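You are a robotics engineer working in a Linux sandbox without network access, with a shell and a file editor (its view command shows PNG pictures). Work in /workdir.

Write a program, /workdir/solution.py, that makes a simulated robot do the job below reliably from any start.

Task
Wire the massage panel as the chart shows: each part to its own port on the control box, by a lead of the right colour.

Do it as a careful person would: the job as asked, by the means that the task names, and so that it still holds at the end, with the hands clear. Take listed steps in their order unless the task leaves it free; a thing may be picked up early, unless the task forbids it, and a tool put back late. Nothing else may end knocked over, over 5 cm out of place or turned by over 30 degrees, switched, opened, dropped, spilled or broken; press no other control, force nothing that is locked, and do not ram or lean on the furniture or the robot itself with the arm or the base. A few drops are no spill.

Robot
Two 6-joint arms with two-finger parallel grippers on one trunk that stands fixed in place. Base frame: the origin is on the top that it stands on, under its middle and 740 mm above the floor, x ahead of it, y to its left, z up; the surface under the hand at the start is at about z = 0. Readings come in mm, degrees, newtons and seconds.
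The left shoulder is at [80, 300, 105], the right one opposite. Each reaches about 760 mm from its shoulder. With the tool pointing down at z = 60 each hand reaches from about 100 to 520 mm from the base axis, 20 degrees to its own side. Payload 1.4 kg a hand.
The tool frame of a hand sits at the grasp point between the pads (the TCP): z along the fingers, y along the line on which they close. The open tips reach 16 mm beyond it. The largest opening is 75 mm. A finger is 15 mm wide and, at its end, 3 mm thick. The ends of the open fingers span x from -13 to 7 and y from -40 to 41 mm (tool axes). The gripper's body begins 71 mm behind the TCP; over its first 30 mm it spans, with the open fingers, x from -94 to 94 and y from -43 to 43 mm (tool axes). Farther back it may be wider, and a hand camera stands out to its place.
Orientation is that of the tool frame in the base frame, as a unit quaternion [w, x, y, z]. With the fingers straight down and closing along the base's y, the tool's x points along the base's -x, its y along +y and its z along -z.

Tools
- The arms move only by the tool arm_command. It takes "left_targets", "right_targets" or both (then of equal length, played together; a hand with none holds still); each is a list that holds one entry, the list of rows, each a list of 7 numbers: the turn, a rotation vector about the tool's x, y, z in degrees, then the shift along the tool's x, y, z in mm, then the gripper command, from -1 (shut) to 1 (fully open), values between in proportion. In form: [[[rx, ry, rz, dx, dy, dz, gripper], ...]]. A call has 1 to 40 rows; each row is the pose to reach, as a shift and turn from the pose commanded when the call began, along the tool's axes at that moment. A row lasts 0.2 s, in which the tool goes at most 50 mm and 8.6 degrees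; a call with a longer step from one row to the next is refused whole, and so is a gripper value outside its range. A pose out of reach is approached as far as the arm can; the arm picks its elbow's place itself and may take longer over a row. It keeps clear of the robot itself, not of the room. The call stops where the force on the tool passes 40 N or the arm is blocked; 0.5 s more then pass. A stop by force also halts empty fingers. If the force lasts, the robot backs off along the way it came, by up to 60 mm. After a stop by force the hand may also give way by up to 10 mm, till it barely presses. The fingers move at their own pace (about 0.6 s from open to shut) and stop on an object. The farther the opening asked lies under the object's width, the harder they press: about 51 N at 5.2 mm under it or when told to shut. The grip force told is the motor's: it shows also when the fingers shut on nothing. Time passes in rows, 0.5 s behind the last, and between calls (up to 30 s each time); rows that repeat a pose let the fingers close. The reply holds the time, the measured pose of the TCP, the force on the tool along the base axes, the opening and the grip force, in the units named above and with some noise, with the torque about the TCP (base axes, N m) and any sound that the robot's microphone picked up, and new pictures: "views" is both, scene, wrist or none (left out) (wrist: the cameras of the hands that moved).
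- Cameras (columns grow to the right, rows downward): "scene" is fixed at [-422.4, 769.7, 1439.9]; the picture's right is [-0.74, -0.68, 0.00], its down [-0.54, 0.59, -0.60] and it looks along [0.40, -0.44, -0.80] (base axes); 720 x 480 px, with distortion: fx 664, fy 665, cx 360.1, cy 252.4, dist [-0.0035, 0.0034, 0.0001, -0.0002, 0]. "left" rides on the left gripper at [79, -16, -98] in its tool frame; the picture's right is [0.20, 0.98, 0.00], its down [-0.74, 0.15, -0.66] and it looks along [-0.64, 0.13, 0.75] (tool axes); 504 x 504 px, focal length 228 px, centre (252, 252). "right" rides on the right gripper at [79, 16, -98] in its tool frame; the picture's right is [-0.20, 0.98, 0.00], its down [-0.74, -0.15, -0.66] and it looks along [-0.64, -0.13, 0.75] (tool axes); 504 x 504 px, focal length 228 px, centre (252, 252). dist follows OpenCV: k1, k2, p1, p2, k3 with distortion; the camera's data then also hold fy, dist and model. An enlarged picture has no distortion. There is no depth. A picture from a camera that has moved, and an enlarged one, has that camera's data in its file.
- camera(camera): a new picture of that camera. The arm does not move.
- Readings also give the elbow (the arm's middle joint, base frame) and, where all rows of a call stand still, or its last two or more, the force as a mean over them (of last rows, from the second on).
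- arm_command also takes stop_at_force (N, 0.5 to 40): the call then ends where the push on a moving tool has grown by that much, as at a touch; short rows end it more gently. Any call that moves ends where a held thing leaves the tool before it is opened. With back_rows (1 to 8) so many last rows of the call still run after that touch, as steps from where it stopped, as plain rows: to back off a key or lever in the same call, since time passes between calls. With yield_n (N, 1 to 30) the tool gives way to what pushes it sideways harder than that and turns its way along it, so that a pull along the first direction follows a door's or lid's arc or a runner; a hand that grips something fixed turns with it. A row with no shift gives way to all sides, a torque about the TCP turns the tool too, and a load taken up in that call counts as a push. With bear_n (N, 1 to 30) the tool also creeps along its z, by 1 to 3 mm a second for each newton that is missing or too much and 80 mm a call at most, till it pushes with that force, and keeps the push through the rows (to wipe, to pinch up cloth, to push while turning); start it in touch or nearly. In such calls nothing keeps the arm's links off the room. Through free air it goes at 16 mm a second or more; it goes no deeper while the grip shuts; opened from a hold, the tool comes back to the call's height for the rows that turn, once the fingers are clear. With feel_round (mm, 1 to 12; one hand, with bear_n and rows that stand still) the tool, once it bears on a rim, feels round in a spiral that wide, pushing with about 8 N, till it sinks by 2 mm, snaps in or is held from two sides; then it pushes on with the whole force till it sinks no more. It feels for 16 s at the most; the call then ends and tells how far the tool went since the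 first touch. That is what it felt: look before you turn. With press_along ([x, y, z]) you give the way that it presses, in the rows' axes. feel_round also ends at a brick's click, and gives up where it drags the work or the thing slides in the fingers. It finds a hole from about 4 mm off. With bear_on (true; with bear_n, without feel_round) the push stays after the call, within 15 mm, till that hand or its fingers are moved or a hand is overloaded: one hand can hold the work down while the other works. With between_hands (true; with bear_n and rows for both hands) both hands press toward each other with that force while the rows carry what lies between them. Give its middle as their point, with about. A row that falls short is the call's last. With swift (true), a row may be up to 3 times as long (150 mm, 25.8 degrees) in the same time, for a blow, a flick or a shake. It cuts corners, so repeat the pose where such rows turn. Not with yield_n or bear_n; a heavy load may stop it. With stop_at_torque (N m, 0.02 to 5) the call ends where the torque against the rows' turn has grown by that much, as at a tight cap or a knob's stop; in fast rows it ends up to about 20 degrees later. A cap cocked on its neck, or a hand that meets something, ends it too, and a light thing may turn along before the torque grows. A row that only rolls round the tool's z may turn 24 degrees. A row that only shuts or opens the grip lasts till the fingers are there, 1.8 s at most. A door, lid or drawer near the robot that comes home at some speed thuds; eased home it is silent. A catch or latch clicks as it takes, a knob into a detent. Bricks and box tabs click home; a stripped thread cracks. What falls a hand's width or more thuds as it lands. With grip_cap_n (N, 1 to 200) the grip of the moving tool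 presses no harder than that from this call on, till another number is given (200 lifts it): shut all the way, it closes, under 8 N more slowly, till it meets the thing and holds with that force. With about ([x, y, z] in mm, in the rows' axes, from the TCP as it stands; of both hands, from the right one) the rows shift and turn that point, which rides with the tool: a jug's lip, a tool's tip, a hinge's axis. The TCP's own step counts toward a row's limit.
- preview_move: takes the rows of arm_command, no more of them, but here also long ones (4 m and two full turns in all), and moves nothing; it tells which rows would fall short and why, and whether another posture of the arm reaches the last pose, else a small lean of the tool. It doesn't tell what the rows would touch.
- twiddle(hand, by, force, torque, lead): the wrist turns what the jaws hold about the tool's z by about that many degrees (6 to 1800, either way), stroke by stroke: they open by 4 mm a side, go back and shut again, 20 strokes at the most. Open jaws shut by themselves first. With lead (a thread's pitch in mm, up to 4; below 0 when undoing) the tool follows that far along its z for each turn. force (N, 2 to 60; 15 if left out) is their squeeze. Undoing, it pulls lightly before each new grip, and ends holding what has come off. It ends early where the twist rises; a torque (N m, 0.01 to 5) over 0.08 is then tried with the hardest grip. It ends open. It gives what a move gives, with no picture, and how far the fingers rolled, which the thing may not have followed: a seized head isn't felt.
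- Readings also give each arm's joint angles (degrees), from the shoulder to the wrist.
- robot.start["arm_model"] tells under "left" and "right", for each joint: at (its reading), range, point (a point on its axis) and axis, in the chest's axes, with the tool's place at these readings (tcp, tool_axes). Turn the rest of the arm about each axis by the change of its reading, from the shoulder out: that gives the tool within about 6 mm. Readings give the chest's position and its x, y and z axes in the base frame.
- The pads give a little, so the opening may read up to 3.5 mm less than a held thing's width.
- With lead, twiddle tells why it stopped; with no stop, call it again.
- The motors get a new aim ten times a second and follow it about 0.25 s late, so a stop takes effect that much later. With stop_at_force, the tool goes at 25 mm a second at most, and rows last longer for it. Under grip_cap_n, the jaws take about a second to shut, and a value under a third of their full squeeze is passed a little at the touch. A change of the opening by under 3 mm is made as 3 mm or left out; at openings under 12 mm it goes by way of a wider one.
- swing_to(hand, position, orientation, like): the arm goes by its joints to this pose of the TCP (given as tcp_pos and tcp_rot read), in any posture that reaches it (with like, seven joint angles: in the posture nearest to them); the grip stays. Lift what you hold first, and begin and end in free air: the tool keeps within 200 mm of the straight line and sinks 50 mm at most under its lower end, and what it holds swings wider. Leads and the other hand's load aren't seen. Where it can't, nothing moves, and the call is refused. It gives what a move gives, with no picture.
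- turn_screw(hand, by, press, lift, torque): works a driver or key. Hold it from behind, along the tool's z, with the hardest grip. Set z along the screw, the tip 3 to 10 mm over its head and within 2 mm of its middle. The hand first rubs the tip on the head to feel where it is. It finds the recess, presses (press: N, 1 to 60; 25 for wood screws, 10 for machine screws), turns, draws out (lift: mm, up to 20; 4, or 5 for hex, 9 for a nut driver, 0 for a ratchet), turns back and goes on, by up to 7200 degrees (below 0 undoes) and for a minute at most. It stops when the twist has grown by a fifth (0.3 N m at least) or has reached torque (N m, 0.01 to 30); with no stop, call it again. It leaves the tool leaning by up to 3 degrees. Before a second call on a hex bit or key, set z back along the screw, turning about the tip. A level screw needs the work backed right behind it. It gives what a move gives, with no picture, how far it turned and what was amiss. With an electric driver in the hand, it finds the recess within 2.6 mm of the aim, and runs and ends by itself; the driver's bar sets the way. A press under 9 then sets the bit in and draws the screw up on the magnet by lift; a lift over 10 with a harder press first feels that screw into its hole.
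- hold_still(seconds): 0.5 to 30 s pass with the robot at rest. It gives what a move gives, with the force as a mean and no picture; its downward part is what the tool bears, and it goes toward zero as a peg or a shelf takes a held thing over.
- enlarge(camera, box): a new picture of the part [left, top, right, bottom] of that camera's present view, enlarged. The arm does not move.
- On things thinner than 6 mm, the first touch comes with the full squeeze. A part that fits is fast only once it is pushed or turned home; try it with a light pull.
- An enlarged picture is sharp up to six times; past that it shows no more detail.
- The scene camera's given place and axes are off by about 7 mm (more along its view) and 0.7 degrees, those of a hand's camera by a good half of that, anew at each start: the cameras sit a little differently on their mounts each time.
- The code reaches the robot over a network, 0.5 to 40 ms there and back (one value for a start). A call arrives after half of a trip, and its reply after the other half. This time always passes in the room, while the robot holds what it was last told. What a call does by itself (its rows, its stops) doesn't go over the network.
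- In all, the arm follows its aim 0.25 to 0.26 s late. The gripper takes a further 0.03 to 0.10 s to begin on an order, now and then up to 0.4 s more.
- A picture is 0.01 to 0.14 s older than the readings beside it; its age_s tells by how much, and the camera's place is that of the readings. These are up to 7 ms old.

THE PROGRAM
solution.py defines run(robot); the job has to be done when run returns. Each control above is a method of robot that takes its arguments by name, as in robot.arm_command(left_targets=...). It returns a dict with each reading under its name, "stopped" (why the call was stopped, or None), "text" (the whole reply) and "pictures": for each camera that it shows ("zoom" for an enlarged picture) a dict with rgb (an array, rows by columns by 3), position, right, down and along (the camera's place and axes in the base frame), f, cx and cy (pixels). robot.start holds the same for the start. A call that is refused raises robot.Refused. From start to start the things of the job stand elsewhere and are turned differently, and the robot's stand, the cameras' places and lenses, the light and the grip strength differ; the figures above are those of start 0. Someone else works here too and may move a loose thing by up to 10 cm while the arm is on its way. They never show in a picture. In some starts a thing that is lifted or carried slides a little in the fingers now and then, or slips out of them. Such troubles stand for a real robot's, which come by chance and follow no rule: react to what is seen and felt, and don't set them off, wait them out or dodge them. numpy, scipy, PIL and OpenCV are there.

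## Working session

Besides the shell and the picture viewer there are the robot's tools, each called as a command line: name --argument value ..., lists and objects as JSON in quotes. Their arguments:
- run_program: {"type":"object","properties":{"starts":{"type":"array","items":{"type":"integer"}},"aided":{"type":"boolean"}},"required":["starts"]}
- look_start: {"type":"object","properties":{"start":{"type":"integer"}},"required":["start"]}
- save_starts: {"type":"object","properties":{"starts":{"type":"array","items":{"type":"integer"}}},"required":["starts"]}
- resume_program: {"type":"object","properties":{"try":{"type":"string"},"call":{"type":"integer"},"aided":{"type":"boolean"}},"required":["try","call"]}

Start 0 reads:
t: 0.0
left_tcp_pos: [398.1, 298.2, 135.4]
left_tcp_rot: [0.0, -0.002, 1.0, -0.001]
left_wrist_force: [-1.2, 0.3, -0.1]
left_wrist_torque: [0.01, 0.03, -0.03]
left_finger_gap: 75.0
left_finger_force: 0.1
left_joint angles: [0.2, 25.1, 0.0, 71.5, 83.4, 89.9, 0.4]
left_elbow: [191.9, 300.0, 344.1]
right_tcp_pos: [399.5, -298.3, 130.2]
right_tcp_rot: [0.004, 0.002, 1.0, 0.001]
right_wrist_force: [0.4, 0.6, 0.3]
right_wrist_torque: [-0.03, 0.0, -0.03]
right_finger_gap: 75.0
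right_finger_force: 0.1
right_joint angles: [0.2, 24.9, 0.0, 72.8, 81.9, 89.9, 0.4]
right_elbow: [191.2, -300.2, 345.1]
chest position: [-0.0, 0.0, 105.0]
chest axes: [[1.0, 0.0, 0.0], [0.0, 1.0, 0.0], [0.0, 0.0, 1.0]]
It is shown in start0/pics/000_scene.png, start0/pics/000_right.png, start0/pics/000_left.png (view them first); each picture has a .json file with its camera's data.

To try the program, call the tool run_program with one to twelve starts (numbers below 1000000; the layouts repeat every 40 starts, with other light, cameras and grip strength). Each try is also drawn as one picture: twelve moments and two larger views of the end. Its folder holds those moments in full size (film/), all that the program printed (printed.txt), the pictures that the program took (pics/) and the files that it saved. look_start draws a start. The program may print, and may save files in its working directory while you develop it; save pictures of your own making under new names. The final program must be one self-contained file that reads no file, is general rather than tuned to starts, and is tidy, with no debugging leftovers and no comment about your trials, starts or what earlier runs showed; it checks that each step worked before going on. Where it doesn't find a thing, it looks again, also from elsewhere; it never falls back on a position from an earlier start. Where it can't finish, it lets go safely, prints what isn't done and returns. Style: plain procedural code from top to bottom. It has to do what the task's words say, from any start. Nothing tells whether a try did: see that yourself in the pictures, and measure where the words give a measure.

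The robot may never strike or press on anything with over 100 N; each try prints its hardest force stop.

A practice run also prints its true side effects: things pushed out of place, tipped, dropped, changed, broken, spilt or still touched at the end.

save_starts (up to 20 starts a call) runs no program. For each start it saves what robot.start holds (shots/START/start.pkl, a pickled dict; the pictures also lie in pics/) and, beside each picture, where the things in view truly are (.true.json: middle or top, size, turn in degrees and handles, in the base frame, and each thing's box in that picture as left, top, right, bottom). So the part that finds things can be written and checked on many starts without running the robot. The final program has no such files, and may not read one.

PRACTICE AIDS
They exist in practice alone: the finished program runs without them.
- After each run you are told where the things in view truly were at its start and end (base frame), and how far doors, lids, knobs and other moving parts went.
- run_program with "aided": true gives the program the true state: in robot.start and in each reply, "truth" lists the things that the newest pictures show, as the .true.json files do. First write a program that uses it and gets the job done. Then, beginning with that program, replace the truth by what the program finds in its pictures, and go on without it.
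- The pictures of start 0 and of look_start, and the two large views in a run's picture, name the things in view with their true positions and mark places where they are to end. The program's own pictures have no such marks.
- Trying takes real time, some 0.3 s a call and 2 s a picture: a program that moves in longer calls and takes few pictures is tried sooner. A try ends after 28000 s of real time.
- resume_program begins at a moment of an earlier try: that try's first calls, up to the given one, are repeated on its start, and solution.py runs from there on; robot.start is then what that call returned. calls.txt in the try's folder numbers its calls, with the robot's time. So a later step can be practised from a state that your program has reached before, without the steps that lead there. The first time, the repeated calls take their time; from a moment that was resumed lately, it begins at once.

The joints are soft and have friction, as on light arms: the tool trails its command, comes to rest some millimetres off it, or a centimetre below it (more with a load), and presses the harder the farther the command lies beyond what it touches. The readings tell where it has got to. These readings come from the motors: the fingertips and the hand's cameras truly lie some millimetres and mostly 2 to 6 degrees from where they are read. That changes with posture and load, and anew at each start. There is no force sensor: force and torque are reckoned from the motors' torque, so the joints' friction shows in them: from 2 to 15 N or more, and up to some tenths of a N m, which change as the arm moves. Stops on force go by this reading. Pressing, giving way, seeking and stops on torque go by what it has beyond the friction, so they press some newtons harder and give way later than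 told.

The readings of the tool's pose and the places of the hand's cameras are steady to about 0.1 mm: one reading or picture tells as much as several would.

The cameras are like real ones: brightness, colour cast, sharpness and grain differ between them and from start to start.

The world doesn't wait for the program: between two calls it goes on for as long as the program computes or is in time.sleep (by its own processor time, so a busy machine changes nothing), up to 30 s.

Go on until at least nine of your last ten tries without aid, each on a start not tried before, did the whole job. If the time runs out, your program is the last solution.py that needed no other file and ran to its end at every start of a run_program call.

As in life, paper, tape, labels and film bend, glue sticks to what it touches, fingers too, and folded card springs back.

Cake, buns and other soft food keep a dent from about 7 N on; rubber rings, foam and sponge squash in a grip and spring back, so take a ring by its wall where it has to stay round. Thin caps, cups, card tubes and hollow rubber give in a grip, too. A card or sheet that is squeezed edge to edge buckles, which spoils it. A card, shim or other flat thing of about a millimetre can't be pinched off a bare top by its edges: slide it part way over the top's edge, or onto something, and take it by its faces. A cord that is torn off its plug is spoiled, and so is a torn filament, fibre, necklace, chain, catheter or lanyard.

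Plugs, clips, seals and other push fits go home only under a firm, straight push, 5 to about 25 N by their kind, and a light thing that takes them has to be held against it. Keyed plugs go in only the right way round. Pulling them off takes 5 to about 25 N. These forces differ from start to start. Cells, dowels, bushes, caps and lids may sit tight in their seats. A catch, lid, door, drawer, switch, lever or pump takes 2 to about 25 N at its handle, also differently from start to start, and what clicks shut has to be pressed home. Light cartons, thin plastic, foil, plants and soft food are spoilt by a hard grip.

```bash
cd /workdir; ls -laR . | head -50; cat start0/pics/*.json; nproc; free -g
```

```text
.:
total 16
drwxr-xr-x  4 agent agent 4096 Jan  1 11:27 .
drwxr-xr-x 22 root  root  4096 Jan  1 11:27 ..
drwxr-xr-x  2 agent agent 4096 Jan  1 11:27 pics
drwxr-xr-x  3 agent agent 4096 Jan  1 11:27 start0

./pics:
total 8
drwxr-xr-x 2 agent agent 4096 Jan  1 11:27 .
drwxr-xr-x 4 agent agent 4096 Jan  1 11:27 ..

./start0:
total 12
drwxr-xr-x 3 agent agent 4096 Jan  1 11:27 .
drwxr-xr-x 4 agent agent 4096 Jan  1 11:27 ..
drwxr-xr-x 2 agent agent 4096 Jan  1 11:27 pics

./start0/pics:
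total 1180
drwxr-xr-x 2 agent agent   4096 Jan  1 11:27 .
drwxr-xr-x 3 agent agent   4096 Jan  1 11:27 ..
-rw-r--r-- 1 agent agent    196 Jan  1  1970 000_left.json
-rw-r--r-- 1 agent agent 289621 Jan  1  1970 000_left.png
-rw-r--r-- 1 agent agent    195 Jan  1  1970 000_right.json
-rw-r--r-- 1 agent agent 362940 Jan  1  1970 000_right.png
-rw-r--r-- 1 agent agent    277 Jan  1  1970 000_scene.json
-rw-r--r-- 1 agent agent 531622 Jan  1  1970 000_scene.png
{"position": [320.1, 282.1, 233.0], "right": [-0.2067, 0.9784, -0.0044], "down": [0.7372, 0.1586, 0.6567], "along": [0.6433, 0.1325, -0.7541], "f": 227.6, "cx": 252.0, "cy": 252.0, "age_s": 0.026}{"position": [320.5, -282.1, 226.1], "right": [0.2059, 0.9785, 0.0018], "down": [0.7336, -0.1556, 0.6615], "along": [0.6475, -0.1349, -0.75], "f": 227.6, "cx": 252.0, "cy": 252.0, "age_s": 0.048}{"position": [-422.4, 769.7, 1439.9], "right": [-0.7365, -0.6765, 0.0], "down": [-0.5423, 0.5904, -0.5979], "along": [0.4044, -0.4403, -0.8016], "f": 664.0, "cx": 360.1, "cy": 252.4, "fy": 665.0, "dist": [-0.0035, 0.0034, 0.0001, -0.0002, 0], "model": "radial", "age_s": 0.068}2
               total        used        free      shared  buff/cache   available
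Mem:               3           0           3           0           0           3
Swap:              0           0           0
```

View /workdir/start0/pics/000_scene.png

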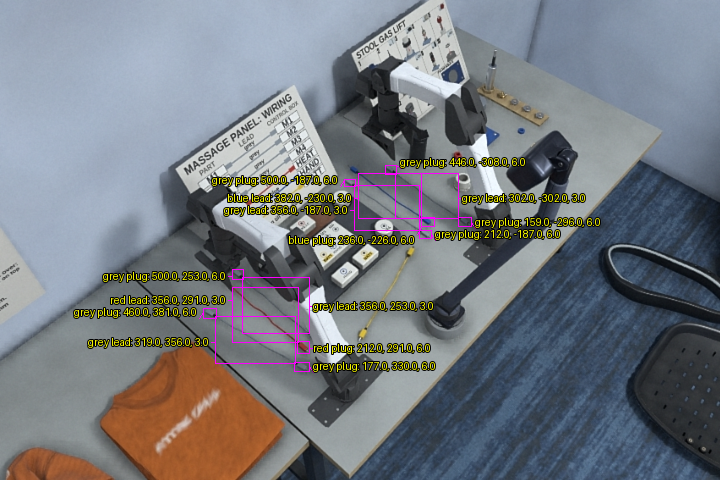

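View /workdir/start0/pics/000_right.png

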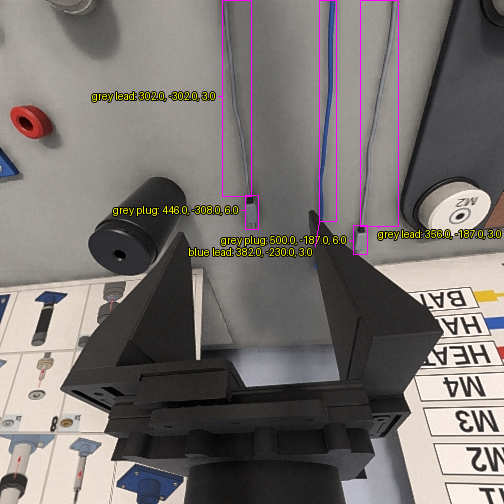

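View /workdir/start0/pics/000_left.png

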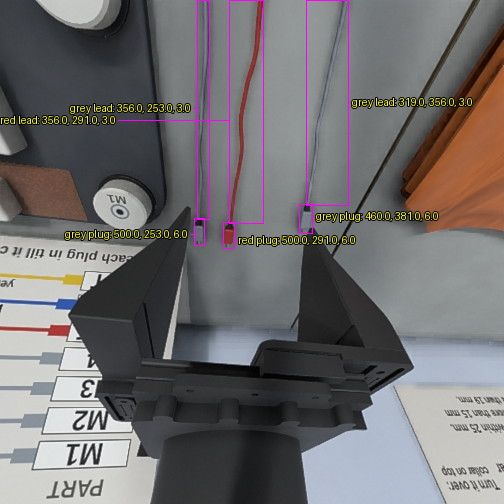

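save_starts --starts '[0,1,2,3,4,5,6,7,8,9,10,11,12,13,14,15,16,17,18,19]'

```text
shots/0: start.pkl, pics/000_scene.true.json, pics/000_right.true.json, pics/000_left.true.json
shots/1: start.pkl, pics/000_scene.true.json, pics/000_right.true.json, pics/000_left.true.json
shots/2: start.pkl, pics/000_scene.true.json, pics/000_right.true.json, pics/000_left.true.json
shots/3: start.pkl, pics/000_scene.true.json, pics/000_right.true.json, pics/000_left.true.json
shots/4: start.pkl, pics/000_scene.true.json, pics/000_right.true.json, pics/000_left.true.json
shots/5: start.pkl, pics/000_scene.true.json, pics/000_right.true.json, pics/000_left.true.json
shots/6: start.pkl, pics/000_scene.true.json, pics/000_right.true.json, pics/000_left.true.json
shots/7: start.pkl, pics/000_scene.true.json, pics/000_right.true.json, pics/000_left.true.json
shots/8: start.pkl, pics/000_scene.true.json, pics/000_right.true.json, pics/000_left.true.json
shots/9: start.pkl, pics/000_scene.true.json, pics/000_right.true.json, pics/000_left.true.json
shots/10: start.pkl, pics/000_scene.true.json, pics/000_right.true.json, pics/000_left.true.json
shots/11: start.pkl, pics/000_scene.true.json, pics/000_right.true.json, pics/000_left.true.json
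shots/12: start.pkl, pics/000_scene.true.json, pics/000_right.true.json, pics/000_left.true.json
shots/13: start.pkl, pics/000_scene.true.json, pics/000_right.true.json, pics/000_left.true.json
shots/14: start.pkl, pics/000_scene.true.json, pics/000_right.true.json, pics/000_left.true.json
shots/15: start.pkl, pics/000_scene.true.json, pics/000_right.true.json, pics/000_left.true.json
shots/16: start.pkl, pics/000_scene.true.json, pics/000_right.true.json, pics/000_left.true.json
shots/17: start.pkl, pics/000_scene.true.json, pics/000_right.true.json, pics/000_left.true.json
shots/18: start.pkl, pics/000_scene.true.json, pics/000_right.true.json, pics/000_left.true.json
shots/19: start.pkl, pics/000_scene.true.json, pics/000_right.true.json, pics/000_left.true.json
```

look_start --start 1

```text
t: 0.0
left_tcp_pos: [399.1, 297.5, 133.8]
left_tcp_rot: [0.003, -0.001, 1.0, -0.002]
left_wrist_force: [-0.9, -1.1, 0.7]
left_wrist_torque: [-0.03, -0.01, -0.05]
left_finger_gap: 75.1
left_finger_force: 0.1
left_joint angles: [0.3, 25.0, 0.0, 71.9, 82.8, 89.8, 0.3]
left_elbow: [192.2, 298.9, 343.9]
right_tcp_pos: [397.3, -298.0, 131.5]
right_tcp_rot: [-0.001, 0.002, 1.0, 0.001]
right_wrist_force: [0.1, 0.1, 0.4]
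right_wrist_torque: [0.02, 0.02, 0.0]
right_finger_gap: 75.1
right_finger_force: 0.1
right_joint angles: [0.2, 24.9, 0.0, 72.6, 82.6, 89.9, 0.4]
right_elbow: [190.8, -299.0, 344.9]
chest position: [-0.0, 0.1, 104.9]
chest axes: [[1.0, 0.0, 0.0], [0.0, 1.0, 0.0], [0.0, 0.0, 1.0]]
pictures: runs/002_start1/pics/000_scene.png, runs/002_start1/pics/000_right.png, runs/002_start1/pics/000_left.png
```

save_starts --starts '[20,21,22,23,24,25,26,27,28,29]'

```text
shots/20: start.pkl, pics/000_scene.true.json, pics/000_right.true.json, pics/000_left.true.json
shots/21: start.pkl, pics/000_scene.true.json, pics/000_right.true.json, pics/000_left.true.json
shots/22: start.pkl, pics/000_scene.true.json, pics/000_right.true.json, pics/000_left.true.json
shots/23: start.pkl, pics/000_scene.true.json, pics/000_right.true.json, pics/000_left.true.json
shots/24: start.pkl, pics/000_scene.true.json, pics/000_right.true.json, pics/000_left.true.json
shots/25: start.pkl, pics/000_scene.true.json, pics/000_right.true.json, pics/000_left.true.json
shots/26: start.pkl, pics/000_scene.true.json, pics/000_right.true.json, pics/000_left.true.json
shots/27: start.pkl, pics/000_scene.true.json, pics/000_right.true.json, pics/000_left.true.json
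shots/28: start.pkl, pics/000_scene.true.json, pics/000_right.true.json, pics/000_left.true.json
shots/29: start.pkl, pics/000_scene.true.json, pics/000_right.true.json, pics/000_left.true.json
```

```bash
cd /workdir; ls shots/0 shots/0/pics; cat shots/0/pics/000_scene.true.json; echo; python3 -c "
import pickle
d=pickle.load(open('shots/0/start.pkl','rb'))
for k,v in d.items():
    if k=='pictures':
        for c,p in v.items(): print(c,{a:(b if a!='rgb' else b.shape) for a,b in p.items()})
    else: print(k,':',v)
"; python3 -c "import cv2,scipy,numpy,sys;print(cv2.__version__,scipy.__version__,numpy.__version__,sys.version)"; pip list 2>/dev/null; which gcc cc g++
```

```text
shots/0:
pics
start.pkl

shots/0/pics:
000_left.json
000_left.png
000_left.true.json
000_right.json
000_right.png
000_right.true.json
000_scene.json
000_scene.png
000_scene.true.json
{"time_s": 0.0, "things": [{"name": "grey lead", "centre": [356.0, 253.0, 3.0], "corners": [[231.0, 253.0, 6.0], [481.0, 253.0, 6.0], [481.0, 253.0, 6.0], [231.0, 253.0, 6.0]], "top_z": 6.0, "box": [242, 277, 309, 333]}, {"name": "grey plug", "centre": [500.0, 253.0, 6.0], "size": [12.0, 12.0, 42.0], "yaw": -90.0, "tilt": 90, "foot_top_z": [0.0, 12.0], "box": [232, 269, 243, 279]}, {"name": "grey lead", "centre": [356.0, -187.0, 3.0], "corners": [[231.0, -187.0, 6.0], [481.0, -187.0, 6.0], [481.0, -187.0, 6.0], [231.0, -187.0, 6.0]], "top_z": 6.0, "box": [354, 185, 419, 230]}, {"name": "grey plug", "centre": [212.0, -187.0, 6.0], "size": [12.0, 12.0, 42.0], "yaw": -90.0, "tilt": 90, "foot_top_z": [0.0, 12.0], "box": [419, 230, 431, 238]}, {"name": "grey plug", "centre": [500.0, -187.0, 6.0], "size": [12.0, 12.0, 42.0], "yaw": -90.0, "tilt": 90, "foot_top_z": [0.0, 12.0], "box": [344, 179, 355, 186]}, {"name": "grey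 lead", "centre": [319.0, 356.0, 3.0], "corners": [[196.0, 333.0, 6.0], [442.0, 378.0, 6.0], [442.0, 378.0, 6.0], [196.0, 333.0, 6.0]], "top_z": 6.0, "box": [215, 316, 295, 363]}, {"name": "grey plug", "centre": [177.0, 330.0, 6.0], "size": [12.0, 12.0, 42.0], "yaw": -80.0, "tilt": 90, "foot_top_z": [0.0, 12.0], "box": [294, 362, 309, 371]}, {"name": "grey plug", "centre": [460.0, 381.0, 6.0], "size": [12.0, 12.0, 42.0], "yaw": -80.0, "tilt": 90, "foot_top_z": [0.0, 12.0], "box": [203, 308, 216, 318]}, {"name": "grey lead", "centre": [302.0, -302.0, 3.0], "corners": [[177.0, -297.0, 6.0], [427.0, -307.0, 6.0], [427.0, -307.0, 6.0], [177.0, -297.0, 6.0]], "top_z": 6.0, "box": [395, 173, 458, 218]}, {"name": "grey plug", "centre": [159.0, -296.0, 6.0], "size": [12.0, 12.0, 42.0], "yaw": -92.0, "tilt": 90, "foot_top_z": [0.0, 12.0], "box": [458, 217, 471, 226]}, {"name": "grey plug", "centre": [446.0, -308.0, 6.0], "size": [12.0, 12.0, 42.0], "yaw": -92.0, "tilt": 90, "foot_top_z": [0.0, 12.0], "box": [385, 165, 396, 174]}, {"name": "red lead", "centre": [356.0, 291.0, 3.0], "corners": [[231.0, 291.0, 6.0], [481.0, 291.0, 6.0], [481.0, 291.0, 6.0], [231.0, 291.0, 6.0]], "top_z": 6.0, "box": [232, 287, 298, 342]}, {"name": "red plug", "centre": [212.0, 291.0, 6.0], "size": [12.0, 12.0, 42.0], "yaw": -90.0, "tilt": 90, "foot_top_z": [0.0, 12.0], "box": [297, 341, 309, 353]}, {"name": "red plug", "centre": [500.0, 291.0, 6.0], "size": [12.0, 12.0, 42.0], "yaw": -90.0, "tilt": 90, "foot_top_z": [0.0, 12.0]}, {"name": "blue lead", "centre": [382.0, -230.0, 3.0], "corners": [[257.0, -226.0, 6.0], [507.0, -233.0, 6.0], [507.0, -233.0, 6.0], [257.0, -226.0, 6.0]], "top_z": 6.0, "box": [358, 173, 421, 218]}, {"name": "blue plug", "centre": [236.0, -226.0, 6.0], "size": [12.0, 12.0,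 46.0], "yaw": -92.0, "tilt": 90, "foot_top_z": [0.0, 12.0], "box": [421, 217, 434, 226]}]}
stopped : None
text : t: 0.0
left_tcp_pos: [398.1, 298.2, 135.4]
left_tcp_rot: [0.0, -0.002, 1.0, -0.001]
left_wrist_force: [-1.2, 0.3, -0.1]
left_wrist_torque: [0.01, 0.03, -0.03]
left_finger_gap: 75.0
left_finger_force: 0.1
left_joint angles: [0.2, 25.1, 0.0, 71.5, 83.4, 89.9, 0.4]
left_elbow: [191.9, 300.0, 344.1]
right_tcp_pos: [399.5, -298.3, 130.2]
right_tcp_rot: [0.004, 0.002, 1.0, 0.001]
right_wrist_force: [0.4, 0.6, 0.3]
right_wrist_torque: [-0.03, 0.0, -0.03]
right_finger_gap: 75.0
right_finger_force: 0.1
right_joint angles: [0.2, 24.9, 0.0, 72.8, 81.9, 89.9, 0.4]
right_elbow: [191.2, -300.2, 345.1]
chest position: [-0.0, 0.0, 105.0]
chest axes: [[1.0, 0.0, 0.0], [0.0, 1.0, 0.0], [0.0, 0.0, 1.0]]
t : 0.0
left_tcp_pos : [398.1, 298.2, 135.4]
left_tcp_rot : [0.0, -0.002, 1.0, -0.001]
left_wrist_force : [-1.2, 0.3, -0.1]
left_wrist_torque : [0.01, 0.03, -0.03]
left_finger_gap : 75.0
left_finger_force : 0.1
left_joint angles : [0.2, 25.1, 0.0, 71.5, 83.4, 89.9, 0.4]
left_elbow : [191.9, 300.0, 344.1]
right_tcp_pos : [399.5, -298.3, 130.2]
right_tcp_rot : [0.004, 0.002, 1.0, 0.001]
right_wrist_force : [0.4, 0.6, 0.3]
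right_wrist_torque : [-0.03, 0.0, -0.03]
right_finger_gap : 75.0
right_finger_force : 0.1
right_joint angles : [0.2, 24.9, 0.0, 72.8, 81.9, 89.9, 0.4]
right_elbow : [191.2, -300.2, 345.1]
chest position : [-0.0, 0.0, 105.0]
chest axes : [[1.0, 0.0, 0.0], [0.0, 1.0, 0.0], [0.0, 0.0, 1.0]]
scene {'position': array([-422.4,  769.7, 1439.9]), 'right': array([-0.7365, -0.6765,  0.    ]), 'down': array([-0.5423,  0.5904, -0.5979]), 'along': array([ 0.4044, -0.4403, -0.8016]), 'f': 664.0, 'cx': 360.1, 'cy': 252.4, 'fy': 665.0, 'dist': array([-0.0035,  0.0034,  0.0001, -0.0002,  0.    ]), 'model': 'radial', 'age_s': 0.068, 'rgb': (480, 720, 3)}
right {'position': array([ 320.5, -282.1,  226.1]), 'right': array([0.2059, 0.9785, 0.0018]), 'down': array([ 0.7336, -0.1556,  0.6615]), 'along': array([ 0.6475, -0.1349, -0.75  ]), 'f': 227.6, 'cx': 252.0, 'cy': 252.0, 'age_s': 0.048, 'rgb': (504, 504, 3)}
left {'position': array([320.1, 282.1, 233. ]), 'right': array([-0.2067,  0.9784, -0.0044]), 'down': array([0.7372, 0.1586, 0.6567]), 'along': array([ 0.6433,  0.1325, -0.7541]), 'f': 227.6, 'cx': 252.0, 'cy': 252.0, 'age_s': 0.026, 'rgb': (504, 504, 3)}
arm_model : {'left': {'at': [0.18, 25.05, 0.0, 71.55, 83.36, 89.87, 0.38], 'range': [[-148.0, 173.0], [-88.0, 118.0], [0.0, 0.0], [2.0, 175.0], [-88.0, 88.0], [2.0, 178.0], [-118.0, 118.0]], 'point': [[60.0, 300.0, -40.9], [80.0, 299.9, 0.0], [80.0, 299.9, 0.0], [191.8, 299.6, 239.2], [442.1, 298.8, 270.7], [481.6, 298.7, 196.7], [442.1, 298.7, 161.4]], 'axis': [[0.0, 0.0, -1.0], [0.0032, 1.0, 0.0], [0.0, 0.0, 0.0], [0.0032, 1.0, 0.0], [0.0032, 1.0, 0.0], [1.0, -0.0032, 0.0007], [-0.0007, 0.0023, 1.0]], 'slides': [False, False, False, False, False, False, False], 'tcp': [398.2, 298.2, 30.3], 'tool_axes': [[-1.0, -0.0034, -0.0006], [-0.0034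, 1.0, -0.0023], [0.0007, -0.0023, -1.0]]}, 'right': {'at': [0.18, 24.9, 0.0, 72.84, 81.89, 89.86, 0.39], 'range': [[-148.0, 173.0], [-88.0, 118.0], [0.0, 0.0], [2.0, 175.0], [-88.0, 88.0], [2.0, 178.0], [-118.0, 118.0]], 'point': [[60.0, -300.0, -40.9], [80.0, -299.9, 0.0], [80.0, -299.9, 0.0], [191.1, -299.6, 239.5], [442.0, -298.8, 266.0], [482.0, -298.7, 192.2], [442.7, -298.7, 156.7]], 'axis': [[0.0, 0.0, 1.0], [-0.0031, 1.0, 0.0], [0.0, 0.0, 0.0], [-0.0031, 1.0, 0.0], [-0.0031, 1.0, 0.0], [-1.0, -0.0031, -0.0066], [0.0066, 0.0025, -1.0]], 'slides': [False, False, False, False, False, False, False], 'tcp': [399.6, -298.2, 25.4], 'tool_axes': [[-1.0, 0.0037, -0.0066], [0.0036, 1.0, 0.0025], [0.0066, 0.0025, -1.0]]}}
4.12.0 1.16.1 2.3.5 3.13.15 (main, Aug  5 2026, 12:25:43) [GCC 15.3.0]which: no gcc in (/usr/local/sbin:/usr/local/bin:/usr/sbin:/usr/bin:/sbin:/bin)
which: no cc in (/usr/local/sbin:/usr/local/bin:/usr/sbin:/usr/bin:/sbin:/bin)
which: no g++ in (/usr/local/sbin:/usr/local/bin:/usr/sbin:/usr/bin:/sbin:/bin)
```

View /workdir/runs/002_start1/pics/000_scene.png

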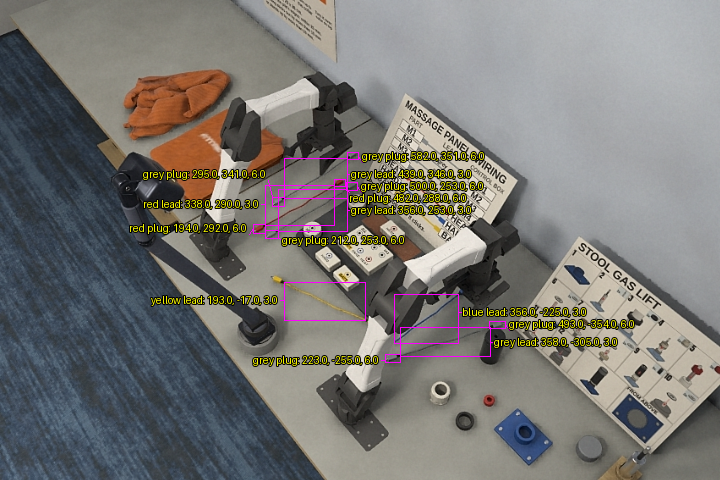

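```bash
cd /workdir; python3 -c "
import pickle,cv2,numpy as np
for g in range(3):
    ims=[]
    for s in range(g*9,g*9+9):
        d=pickle.load(open(f'shots/{s}/start.pkl','rb'))
        im=d['pictures']['scene']['rgb'][:,:,::-1].copy()
        cv2.putText(im,str(s),(10,30),0,1,(0,255,255),2)
        ims.append(im)
        print(s,d['pictures']['scene']['position'],d['pictures']['scene']['f'],d['pictures']['scene']['rgb'].shape,d['pictures']['left']['f'],d['left_tcp_pos'])
    cv2.imwrite(f'pics/m{g}.png',np.vstack([np.hstack(ims[i*3:i*3+3]) for i in range(3)]))
"
cat > solution.py <<'E'
import numpy as np
def proj(p,P):
    d=np.array(P)-p['position']
    z=d@p['along']
    return np.array([p['cx']+p['f']*(d@p['right'])/z,p['cy']+p['f']*(d@p['down'])/z])
def run(robot):
    p=robot.start['pictures']['scene']
    for P,h in (((400,0,0),110),((400,0,20),55),((620,0,100),90)):
        u,v=proj(p,P)
        r=robot.enlarge(camera='scene',box=[int(u-h),int(v-h),int(u+h),int(v+h)])
        print(r['text'],{k:(v if k!='rgb' else v.shape) for k,v in r['pictures']['zoom'].items()})
    r=robot.enlarge(camera='left',box=[0,100,252,352])
    print(r['text'],{k:(v if k!='rgb' else v.shape) for k,v in r['pictures']['zoom'].items()})
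    r=robot.enlarge(camera='left',box=[180,180,264,264])
    print(r['text'],{k:(v if k!='rgb' else v.shape) for k,v in r['pictures']['zoom'].items()})
E
```

```text
0 [-422.4  769.7 1439.9] 664.0 (480, 720, 3) 227.6 [398.1, 298.2, 135.4]
1 [-313.8 -789.6 1487.4] 664.0 (480, 720, 3) 227.6 [399.1, 297.5, 133.8]
2 [-546.1 -978.3 1126.1] 664.0 (480, 720, 3) 227.6 [399.3, 298.0, 117.0]
3 [-286.9  694.7  964.9] 664.0 (480, 720, 3) 227.6 [399.1, 297.8, 120.6]
4 [-421.8 -895.  1343.5] 664.0 (480, 720, 3) 227.6 [396.6, 298.1, 131.8]
5 [  29.7    4.2 1023.3] 534.8 (480, 720, 3) 227.6 [398.8, 298.1, 131.2]
6 [  52.   -72.9 1004.5] 485.8 (480, 720, 3) 227.6 [397.6, 298.0, 136.0]
7 [-354.9 -585.  1013. ] 664.0 (480, 720, 3) 227.6 [399.5, 297.6, 110.3]
8 [-369.9 -931.9 1349.5] 664.0 (480, 720, 3) 227.6 [397.4, 297.9, 131.9]
9 [  11.8 -165.8 1354.2] 664.0 (480, 720, 3) 227.6 [399.1, 297.7, 117.4]
10 [ -52.7  -90.9 1004.6] 490.9 (480, 720, 3) 227.6 [400.0, 297.6, 115.6]
11 [-353.  -975.9 1348.7] 664.0 (480, 720, 3) 227.6 [399.9, 298.1, 112.7]
12 [ -28.5 -123.8 1008.6] 453.6 (480, 720, 3) 227.6 [399.4, 297.4, 120.2]
13 [-444.2  755.4 1458.6] 664.0 (480, 720, 3) 227.6 [398.9, 298.0, 126.7]
14 [  95.  -176.5 1033.5] 446.0 (480, 720, 3) 227.6 [397.9, 297.6, 136.9]
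15 [  40.3   -2.7 1027.9] 548.3 (480, 720, 3) 227.6 [398.4, 297.5, 133.1]
16 [-120.3 -607.1 1206.4] 664.0 (480, 720, 3) 227.6 [398.6, 297.9, 128.3]
17 [-136.9  470.9  813.3] 586.9 (480, 720, 3) 227.6 [398.7, 297.9, 131.4]
18 [  70.7 -118.2 1055.5] 477.0 (480, 720, 3) 227.6 [399.1, 297.8, 118.5]
19 [  -2.6 1058.7  708.1] 579.4 (480, 720, 3) 227.6 [398.8, 297.8, 132.1]
20 [ -13.5 -129.3  981.1] 478.9 (480, 720, 3) 227.6 [398.6, 297.7, 131.6]
21 [-308.2  580.6 1090.2] 664.0 (480, 720, 3) 227.6 [398.2, 297.6, 131.4]
22 [-87.6 463.4 794.7] 571.2 (480, 720, 3) 227.6 [398.5, 297.7, 132.7]
23 [-206.9 1327.1  904.2] 664.0 (480, 720, 3) 227.6 [397.9, 298.3, 131.6]
24 [  52.7 -102.1 1008.7] 473.2 (480, 720, 3) 227.6 [398.6, 297.8, 131.3]
25 [-402.6 1251.5  956.6] 664.0 (480, 720, 3) 227.6 [397.8, 297.5, 137.4]
26 [  45.3  -83.  1046.9] 477.5 (480, 720, 3) 227.6 [398.7, 297.8, 118.9]
```

run_program --starts '[0]' --aided true

```text
start 0: the program ran to its end; ended at 0 s after 5 calls; force stops 0; side effects: none; picture: runs/004_start0/film.png
truly, at the start (base frame, mm): grey lead middle [356.0, 253.0, 3.0]; grey plug middle [500.0, 253.0, 6.0], turned -90.0 degrees; grey lead middle [356.0, -187.0, 3.0]; grey plug middle [212.0, -187.0, 6.0], turned -90.0 degrees; grey plug middle [500.0, -187.0, 6.0], turned -90.0 degrees; grey lead middle [319.0, 356.0, 3.0]; grey plug middle [177.0, 330.0, 6.0], turned -80.0 degrees; grey plug middle [460.0, 381.0, 6.0], turned -80.0 degrees; grey lead middle [302.0, -302.0, 3.0]; grey plug middle [159.0, -296.0, 6.0], turned -92.0 degrees; grey plug middle [446.0, -308.0, 6.0], turned -92.0 degrees; red lead middle [356.0, 291.0, 3.0]; red plug middle [212.0, 291.0, 6.0], turned -90.0 degrees; red plug middle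 [500.0, 291.0, 6.0], turned -90.0 degrees; blue lead middle [382.0, -230.0, 3.0]; blue plug middle [236.0, -226.0, 6.0], turned -92.0 degrees
truly, at the end (base frame, mm): grey lead middle [356.0, 253.0, 3.0]; grey plug middle [500.0, 253.0, 6.0], turned -90.0 degrees; grey lead middle [356.0, -187.0, 3.0]; grey plug middle [212.0, -187.0, 6.0], turned -90.0 degrees; grey plug middle [500.0, -187.0, 6.0], turned -90.0 degrees; grey lead middle [319.0, 356.0, 3.0]; grey plug middle [177.0, 330.0, 6.0], turned -80.0 degrees; grey plug middle [460.0, 381.0, 6.0], turned -80.0 degrees; grey lead middle [302.0, -302.0, 3.0]; grey plug middle [159.0, -296.0, 6.0], turned -92.0 degrees; grey plug middle [446.0, -308.0, 6.0], turned -92.0 degrees; red lead middle [356.0, 291.0, 3.0]; red plug middle [212.0, 291.0, 6.0], turned -90.0 degrees; red plug middle [500.0, 291.0, 6.0], turned -90.0 degrees; blue lead middle [382.0, -230.0, 3.0]; blue plug middle [236.0, -226.0, 6.0], turned -92.0 degrees
2.19 times; it has an f, cx and cy of its own {'position': array([-422.4,  769.7, 1439.9]), 'right': array([-0.7365, -0.6765,  0.    ]), 'down': array([-0.5423,  0.5904, -0.5979]), 'along': array([ 0.4044, -0.4403, -0.8016]), 'f': 1456.8, 'cx': 428.1, 'cy': 272.6, 'age_s': 0.108, 'rgb': (482, 720, 3)}
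4.39 times; it has an f, cx and cy of its own {'position': array([-422.4,  769.7, 1439.9]), 'right': array([-0.7365, -0.6765,  0.    ]), 'down': array([-0.5423,  0.5904, -0.5979]), 'along': array([ 0.4044, -0.4403, -0.8016]), 'f': 2915.8, 'cx': 500.8, 'cy': 326.1, 'age_s': 0.072, 'rgb': (482, 720, 3)}
2.68 times; it has an f, cx and cy of its own {'position': array([-422.4,  769.7, 1439.9]), 'right': array([-0.7365, -0.6765,  0.    ]), 'down': array([-0.5423,  0.5904, -0.5979]), 'along': array([ 0.4044, -0.4403, -0.8016]), 'f': 1780.2, 'cx': 601.5, 'cy': 453.7, 'age_s': 0.092, 'rgb': (482, 720, 3)}
2.00 times; it has an f, cx and cy of its own {'position': array([320.1, 282.1, 233. ]), 'right': array([-0.2067,  0.9784, -0.0045]), 'down': array([0.7372, 0.1587, 0.6568]), 'along': array([ 0.6433,  0.1325, -0.7541]), 'f': 455.3, 'cx': 504.0, 'cy': 304.0, 'age_s': 0.036, 'rgb': (504, 504, 3)}
6.00 times; it has an f, cx and cy of its own {'position': array([320.1, 282.1, 233. ]), 'right': array([-0.2067,  0.9784, -0.0045]), 'down': array([0.7372, 0.1587, 0.6568]), 'along': array([ 0.6433,  0.1325, -0.7541]), 'f': 1365.8, 'cx': 432.0, 'cy': 432.0, 'age_s': 0.023, 'rgb': (504, 504, 3)}
```

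```bash
cd /workdir; ls -R runs/004_start0 | head -40; cat runs/004_start0/calls.txt
```

```text
runs/004_start0:
calls.txt
film
film.png
pics
printed.txt
solution.py

runs/004_start0/film:
00_0s.png
01_0s.png
02_0s.png
03_0s.png
04_0s.png
05_0s.png
06_0s.png
07_0s.png
08_0s.png
09_0s.png
10_0s.png
11_0s.png

runs/004_start0/pics:
000_left.json
000_left.png
000_right.json
000_right.png
000_scene.json
000_scene.png
001_zoom.json
001_zoom.png
002_zoom.json
002_zoom.png
003_zoom.json
003_zoom.png
004_zoom.json
004_zoom.png
005_zoom.json
005_zoom.png
1 0.0 s enlarge
2 0.1 s enlarge
3 0.1 s enlarge
4 0.1 s enlarge
5 0.1 s enlarge
```

View /workdir/pics/m0.png

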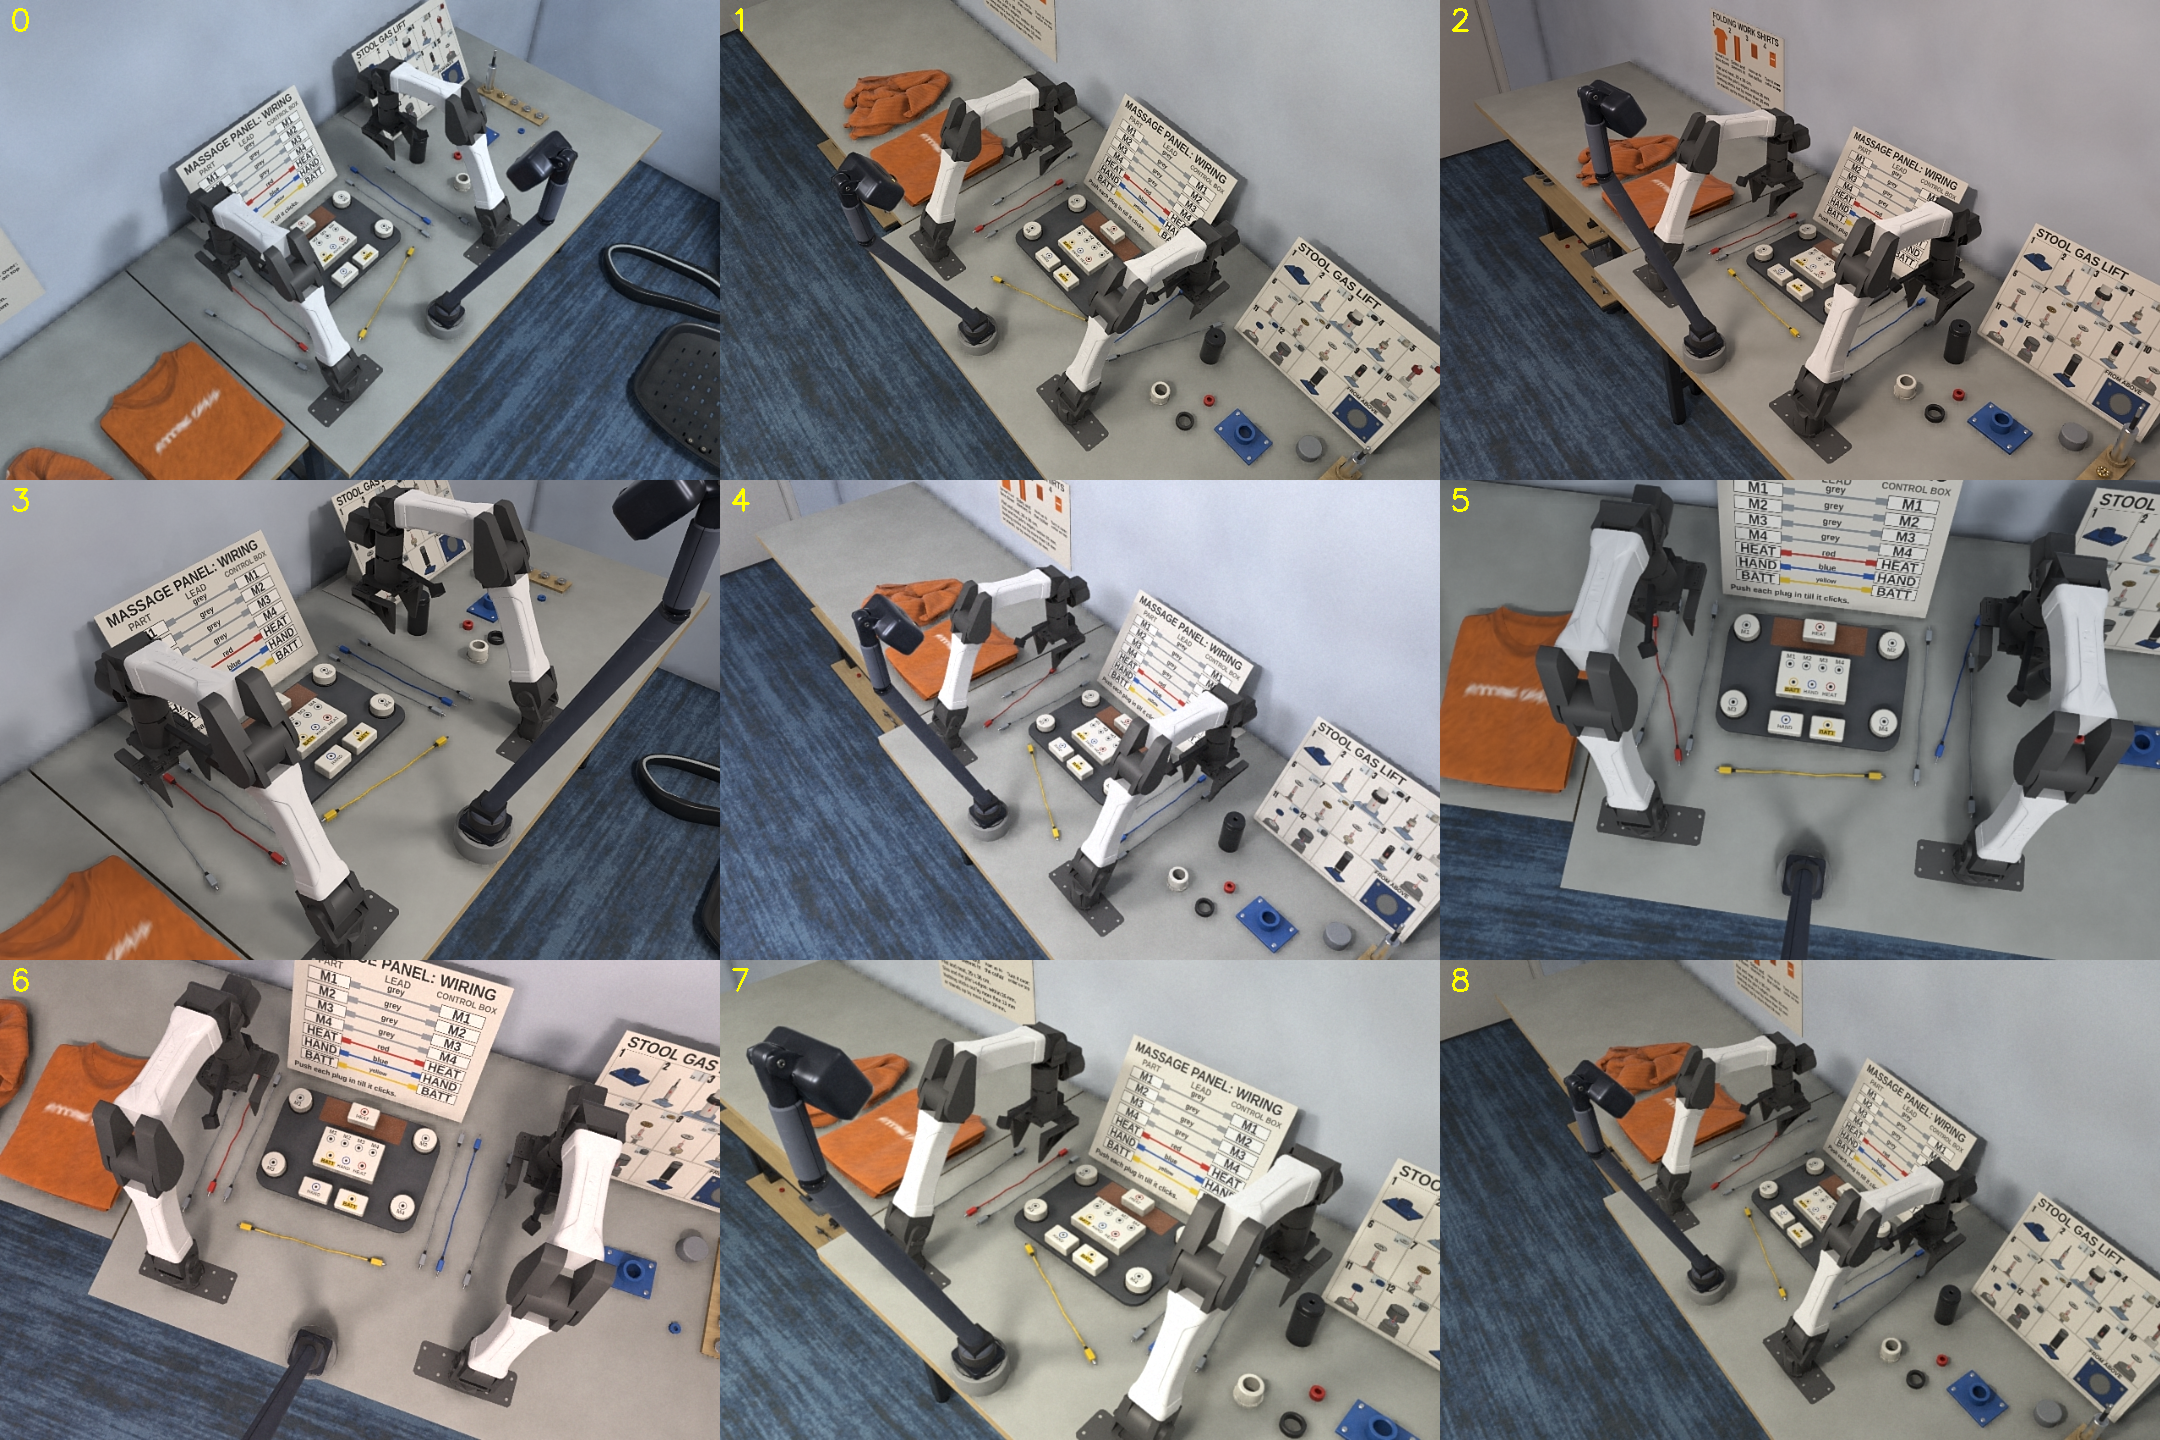

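```bash
cd /workdir; python3 -c "
import cv2,numpy as np
a=[cv2.imread(f'runs/004_start0/pics/00{i}_zoom.png') for i in range(1,6)]
top=np.hstack(a[:2]); bot=np.zeros((504,1440+288,3),np.uint8); bot[:482,:720]=a[2]; bot[:,720:1224]=a[3]; bot[:,1224:]=a[4]
t=np.zeros((482,1728,3),np.uint8); t[:,:1440]=top
cv2.imwrite('pics/z.png',np.vstack([t,bot]))
"
python3 - <<'E'
import json,glob
names=set()
for s in range(30):
    seen={}
    for c in ('scene','left','right'):
        d=json.load(open(f'/workdir/shots/{s}/pics/000_{c}.true.json'))
        for t in d['things']:
            names.add(t['name'])
            if 'lead' in t['name']:
                seen[(t['name'],tuple(t['centre']))]=t['corners'][0][:2]+t['corners'][1][:2]
    print(s,[ (k[0][:4],[int(x) for x in v]) for k,v in sorted(seen.items(),key=lambda kv:-kv[0][1][1])])
print(names)
E
```

```text
0 [('grey', [196, 333, 442, 378]), ('red ', [231, 291, 481, 291]), ('grey', [231, 253, 481, 253]), ('grey', [231, -187, 481, -187]), ('blue', [257, -226, 507, -233]), ('grey', [177, -297, 427, -307])]
1 [('grey', [314, 342, 564, 351]), ('red ', [213, 291, 463, 288]), ('grey', [231, 253, 481, 253]), ('yell', [242, -132, 242, -132]), ('grey', [231, -187, 481, -187]), ('blue', [231, -225, 481, -225]), ('grey', [241, -262, 476, -348])]
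2 [('grey', [224, 377, 474, 373]), ('red ', [266, 326, 516, 326]), ('grey', [266, 288, 516, 288]), ('grey', [266, -152, 516, -152]), ('blue', [269, -201, 519, -190]), ('grey', [224, -257, 474, -254])]
3 [('grey', [319, 352, 562, 295]), ('red ', [266, 256, 516, 256]), ('grey', [266, 217, 516, 217]), ('grey', [266, -223, 516, -223]), ('blue', [266, -261, 516, -261]), ('grey', [248, -302, 498, -312])]
4 [('grey', [311, 356, 560, 351]), ('red ', [201, 296, 444, 355]), ('grey', [231, 253, 481, 253]), ('grey', [231, -187, 481, -187]), ('blue', [242, -233, 491, -223]), ('grey', [212, -271, 462, -267])]
5 [('grey', [232, 350, 481, 328]), ('red ', [207, 276, 439, 367]), ('grey', [231, 253, 481, 253]), ('grey', [231, -187, 481, -187]), ('blue', [283, -231, 528, -281]), ('grey', [185, -293, 435, -278])]
6 [('grey', [216, 363, 466, 367]), ('red ', [266, 326, 516, 326]), ('grey', [266, 288, 516, 288]), ('grey', [266, -152, 516, -152]), ('blue', [266, -190, 516, -190]), ('grey', [257, -252, 506, -268])]
7 [('grey', [196, 397, 446, 405]), ('red ', [266, 326, 516, 326]), ('grey', [266, 288, 516, 288]), ('grey', [266, -152, 516, -152]), ('blue', [266, -190, 516, -190]), ('grey', [295, -268, 539, -217])]
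8 [('grey', [324, 359, 574, 369]), ('red ', [212, 299, 451, 369]), ('grey', [231, 253, 481, 253]), ('grey', [231, -187, 481, -187]), ('blue', [231, -225, 481, -225]), ('grey', [192, -312, 440, -280])]
9 [('grey', [263, 388, 512, 380]), ('red ', [266, 326, 516, 326]), ('grey', [266, 288, 516, 288]), ('grey', [266, -152, 516, -152]), ('blue', [281, -198, 531, -213]), ('grey', [220, -217, 463, -278])]
10 [('grey', [188, 367, 438, 376]), ('red ', [221, 283, 470, 296]), ('grey', [231, 253, 481, 253]), ('grey', [231, -187, 481, -187]), ('blue', [218, -220, 468, -227]), ('grey', [177, -271, 421, -322])]
11 [('grey', [262, 344, 509, 383]), ('red ', [231, 291, 481, 291]), ('grey', [231, 253, 481, 253]), ('grey', [231, -187, 481, -187]), ('blue', [217, -216, 467, -225]), ('grey', [223, -266, 458, -351])]
12 [('grey', [270, 390, 515, 337]), ('red ', [167, 295, 407, 364]), ('grey', [231, 253, 481, 253]), ('grey', [231, -187, 481, -187]), ('blue', [172, -205, 406, -293]), ('grey', [241, -302, 488, -268])]
13 [('grey', [173, 390, 416, 331]), ('red ', [231, 291, 481, 291]), ('grey', [231, 253, 481, 253]), ('grey', [231, -187, 481, -187]), ('blue', [196, -219, 439, -272]), ('grey', [274, -267, 521, -231])]
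14 [('grey', [253, 385, 502, 361]), ('red ', [231, 291, 481, 291]), ('grey', [231, 253, 481, 253]), ('grey', [231, -187, 481, -187]), ('blue', [231, -225, 481, -225]), ('grey', [199, -257, 445, -298])]
15 [('grey', [195, 349, 440, 397]), ('red ', [266, 326, 516, 326]), ('grey', [266, 288, 516, 288]), ('grey', [266, -152, 516, -152]), ('blue', [259, -188, 509, -187]), ('grey', [235, -266, 485, -277])]
16 [('grey', [196, 304, 438, 368]), ('red ', [231, 291, 481, 291]), ('grey', [231, 253, 481, 253]), ('grey', [231, -187, 481, -187]), ('blue', [205, -228, 439, -316]), ('grey', [228, -308, 477, -285])]
17 [('grey', [274, 343, 521, 381]), ('red ', [231, 291, 481, 291]), ('grey', [231, 253, 481, 253]), ('grey', [231, -187, 481, -187]), ('blue', [231, -239, 480, -233]), ('grey', [276, -285, 525, -309])]
18 [('grey', [275, 341, 520, 392]), ('red ', [231, 291, 481, 291]), ('grey', [231, 253, 481, 253]), ('grey', [231, -187, 481, -187]), ('blue', [231, -225, 481, -225]), ('grey', [215, -256, 459, -311])]
19 [('grey', [254, 686, 503, 665]), ('red ', [231, 644, 481, 644]), ('grey', [231, 606, 481, 606]), ('grey', [239, 159, 489, 167]), ('blue', [221, 69, 464, 125]), ('grey', [311, 45, 556, 94])]
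20 [('grey', [262, 366, 506, 311]), ('red ', [231, 291, 481, 291]), ('grey', [231, 253, 481, 253]), ('grey', [231, -187, 481, -187]), ('blue', [252, -226, 502, -217]), ('grey', [186, -282, 436, -298])]
21 [('grey', [166, 364, 416, 357]), ('red ', [215, 283, 465, 284]), ('grey', [231, 253, 481, 253]), ('grey', [231, -187, 481, -187]), ('blue', [248, -228, 497, -241]), ('grey', [216, -332, 463, -291])]
22 [('grey', [274, 344, 521, 308]), ('red ', [231, 291, 481, 291]), ('grey', [231, 253, 481, 253]), ('grey', [231, -187, 481, -187]), ('blue', [249, -236, 490, -304]), ('grey', [167, -269, 413, -309])]
23 [('grey', [172, 720, 421, 690]), ('red ', [219, 650, 469, 653]), ('grey', [231, 606, 481, 606]), ('grey', [231, 166, 481, 166]), ('blue', [222, 110, 472, 113]), ('grey', [141, 61, 391, 55])]
24 [('grey', [267, 381, 517, 373]), ('red ', [266, 326, 516, 326]), ('grey', [266, 288, 516, 288]), ('grey', [266, -152, 516, -152]), ('blue', [266, -190, 516, -190]), ('grey', [307, -234, 554, -199])]
25 [('grey', [196, 371, 446, 377]), ('red ', [256, 317, 505, 334]), ('grey', [266, 288, 516, 288]), ('grey', [266, -152, 516, -152]), ('blue', [248, -201, 498, -188]), ('grey', [294, -254, 544, -254])]
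26 [('grey', [263, 349, 510, 386]), ('red ', [217, 292, 467, 295]), ('grey', [231, 253, 481, 253]), ('grey', [231, -187, 481, -187]), ('blue', [231, -225, 481, -225]), ('grey', [217, -304, 464, -263])]
27 [('grey', [229, 343, 477, 374]), ('red ', [211, 304, 460, 290]), ('grey', [231, 253, 481, 253]), ('grey', [231, -187, 481, -187]), ('blue', [219, -225, 469, -219]), ('grey', [279, -270, 529, -288])]
28 [('grey', [267, 383, 513, 336]), ('red ', [231, 291, 481, 291]), ('grey', [231, 253, 481, 253]), ('grey', [231, -187, 481, -187]), ('blue', [236, -231, 486, -223]), ('grey', [185, -308, 432, -269])]
29 [('grey', [164, 335, 411, 379]), ('red ', [217, 292, 467, 289]), ('grey', [231, 253, 481, 253]), ('grey', [231, -187, 481, -187]), ('blue', [242, -210, 491, -229]), ('grey', [186, -247, 432, -284])]
{'grey lead', 'grey plug', 'blue plug', 'red plug', 'blue lead', 'red lead', 'yellow lead'}
```

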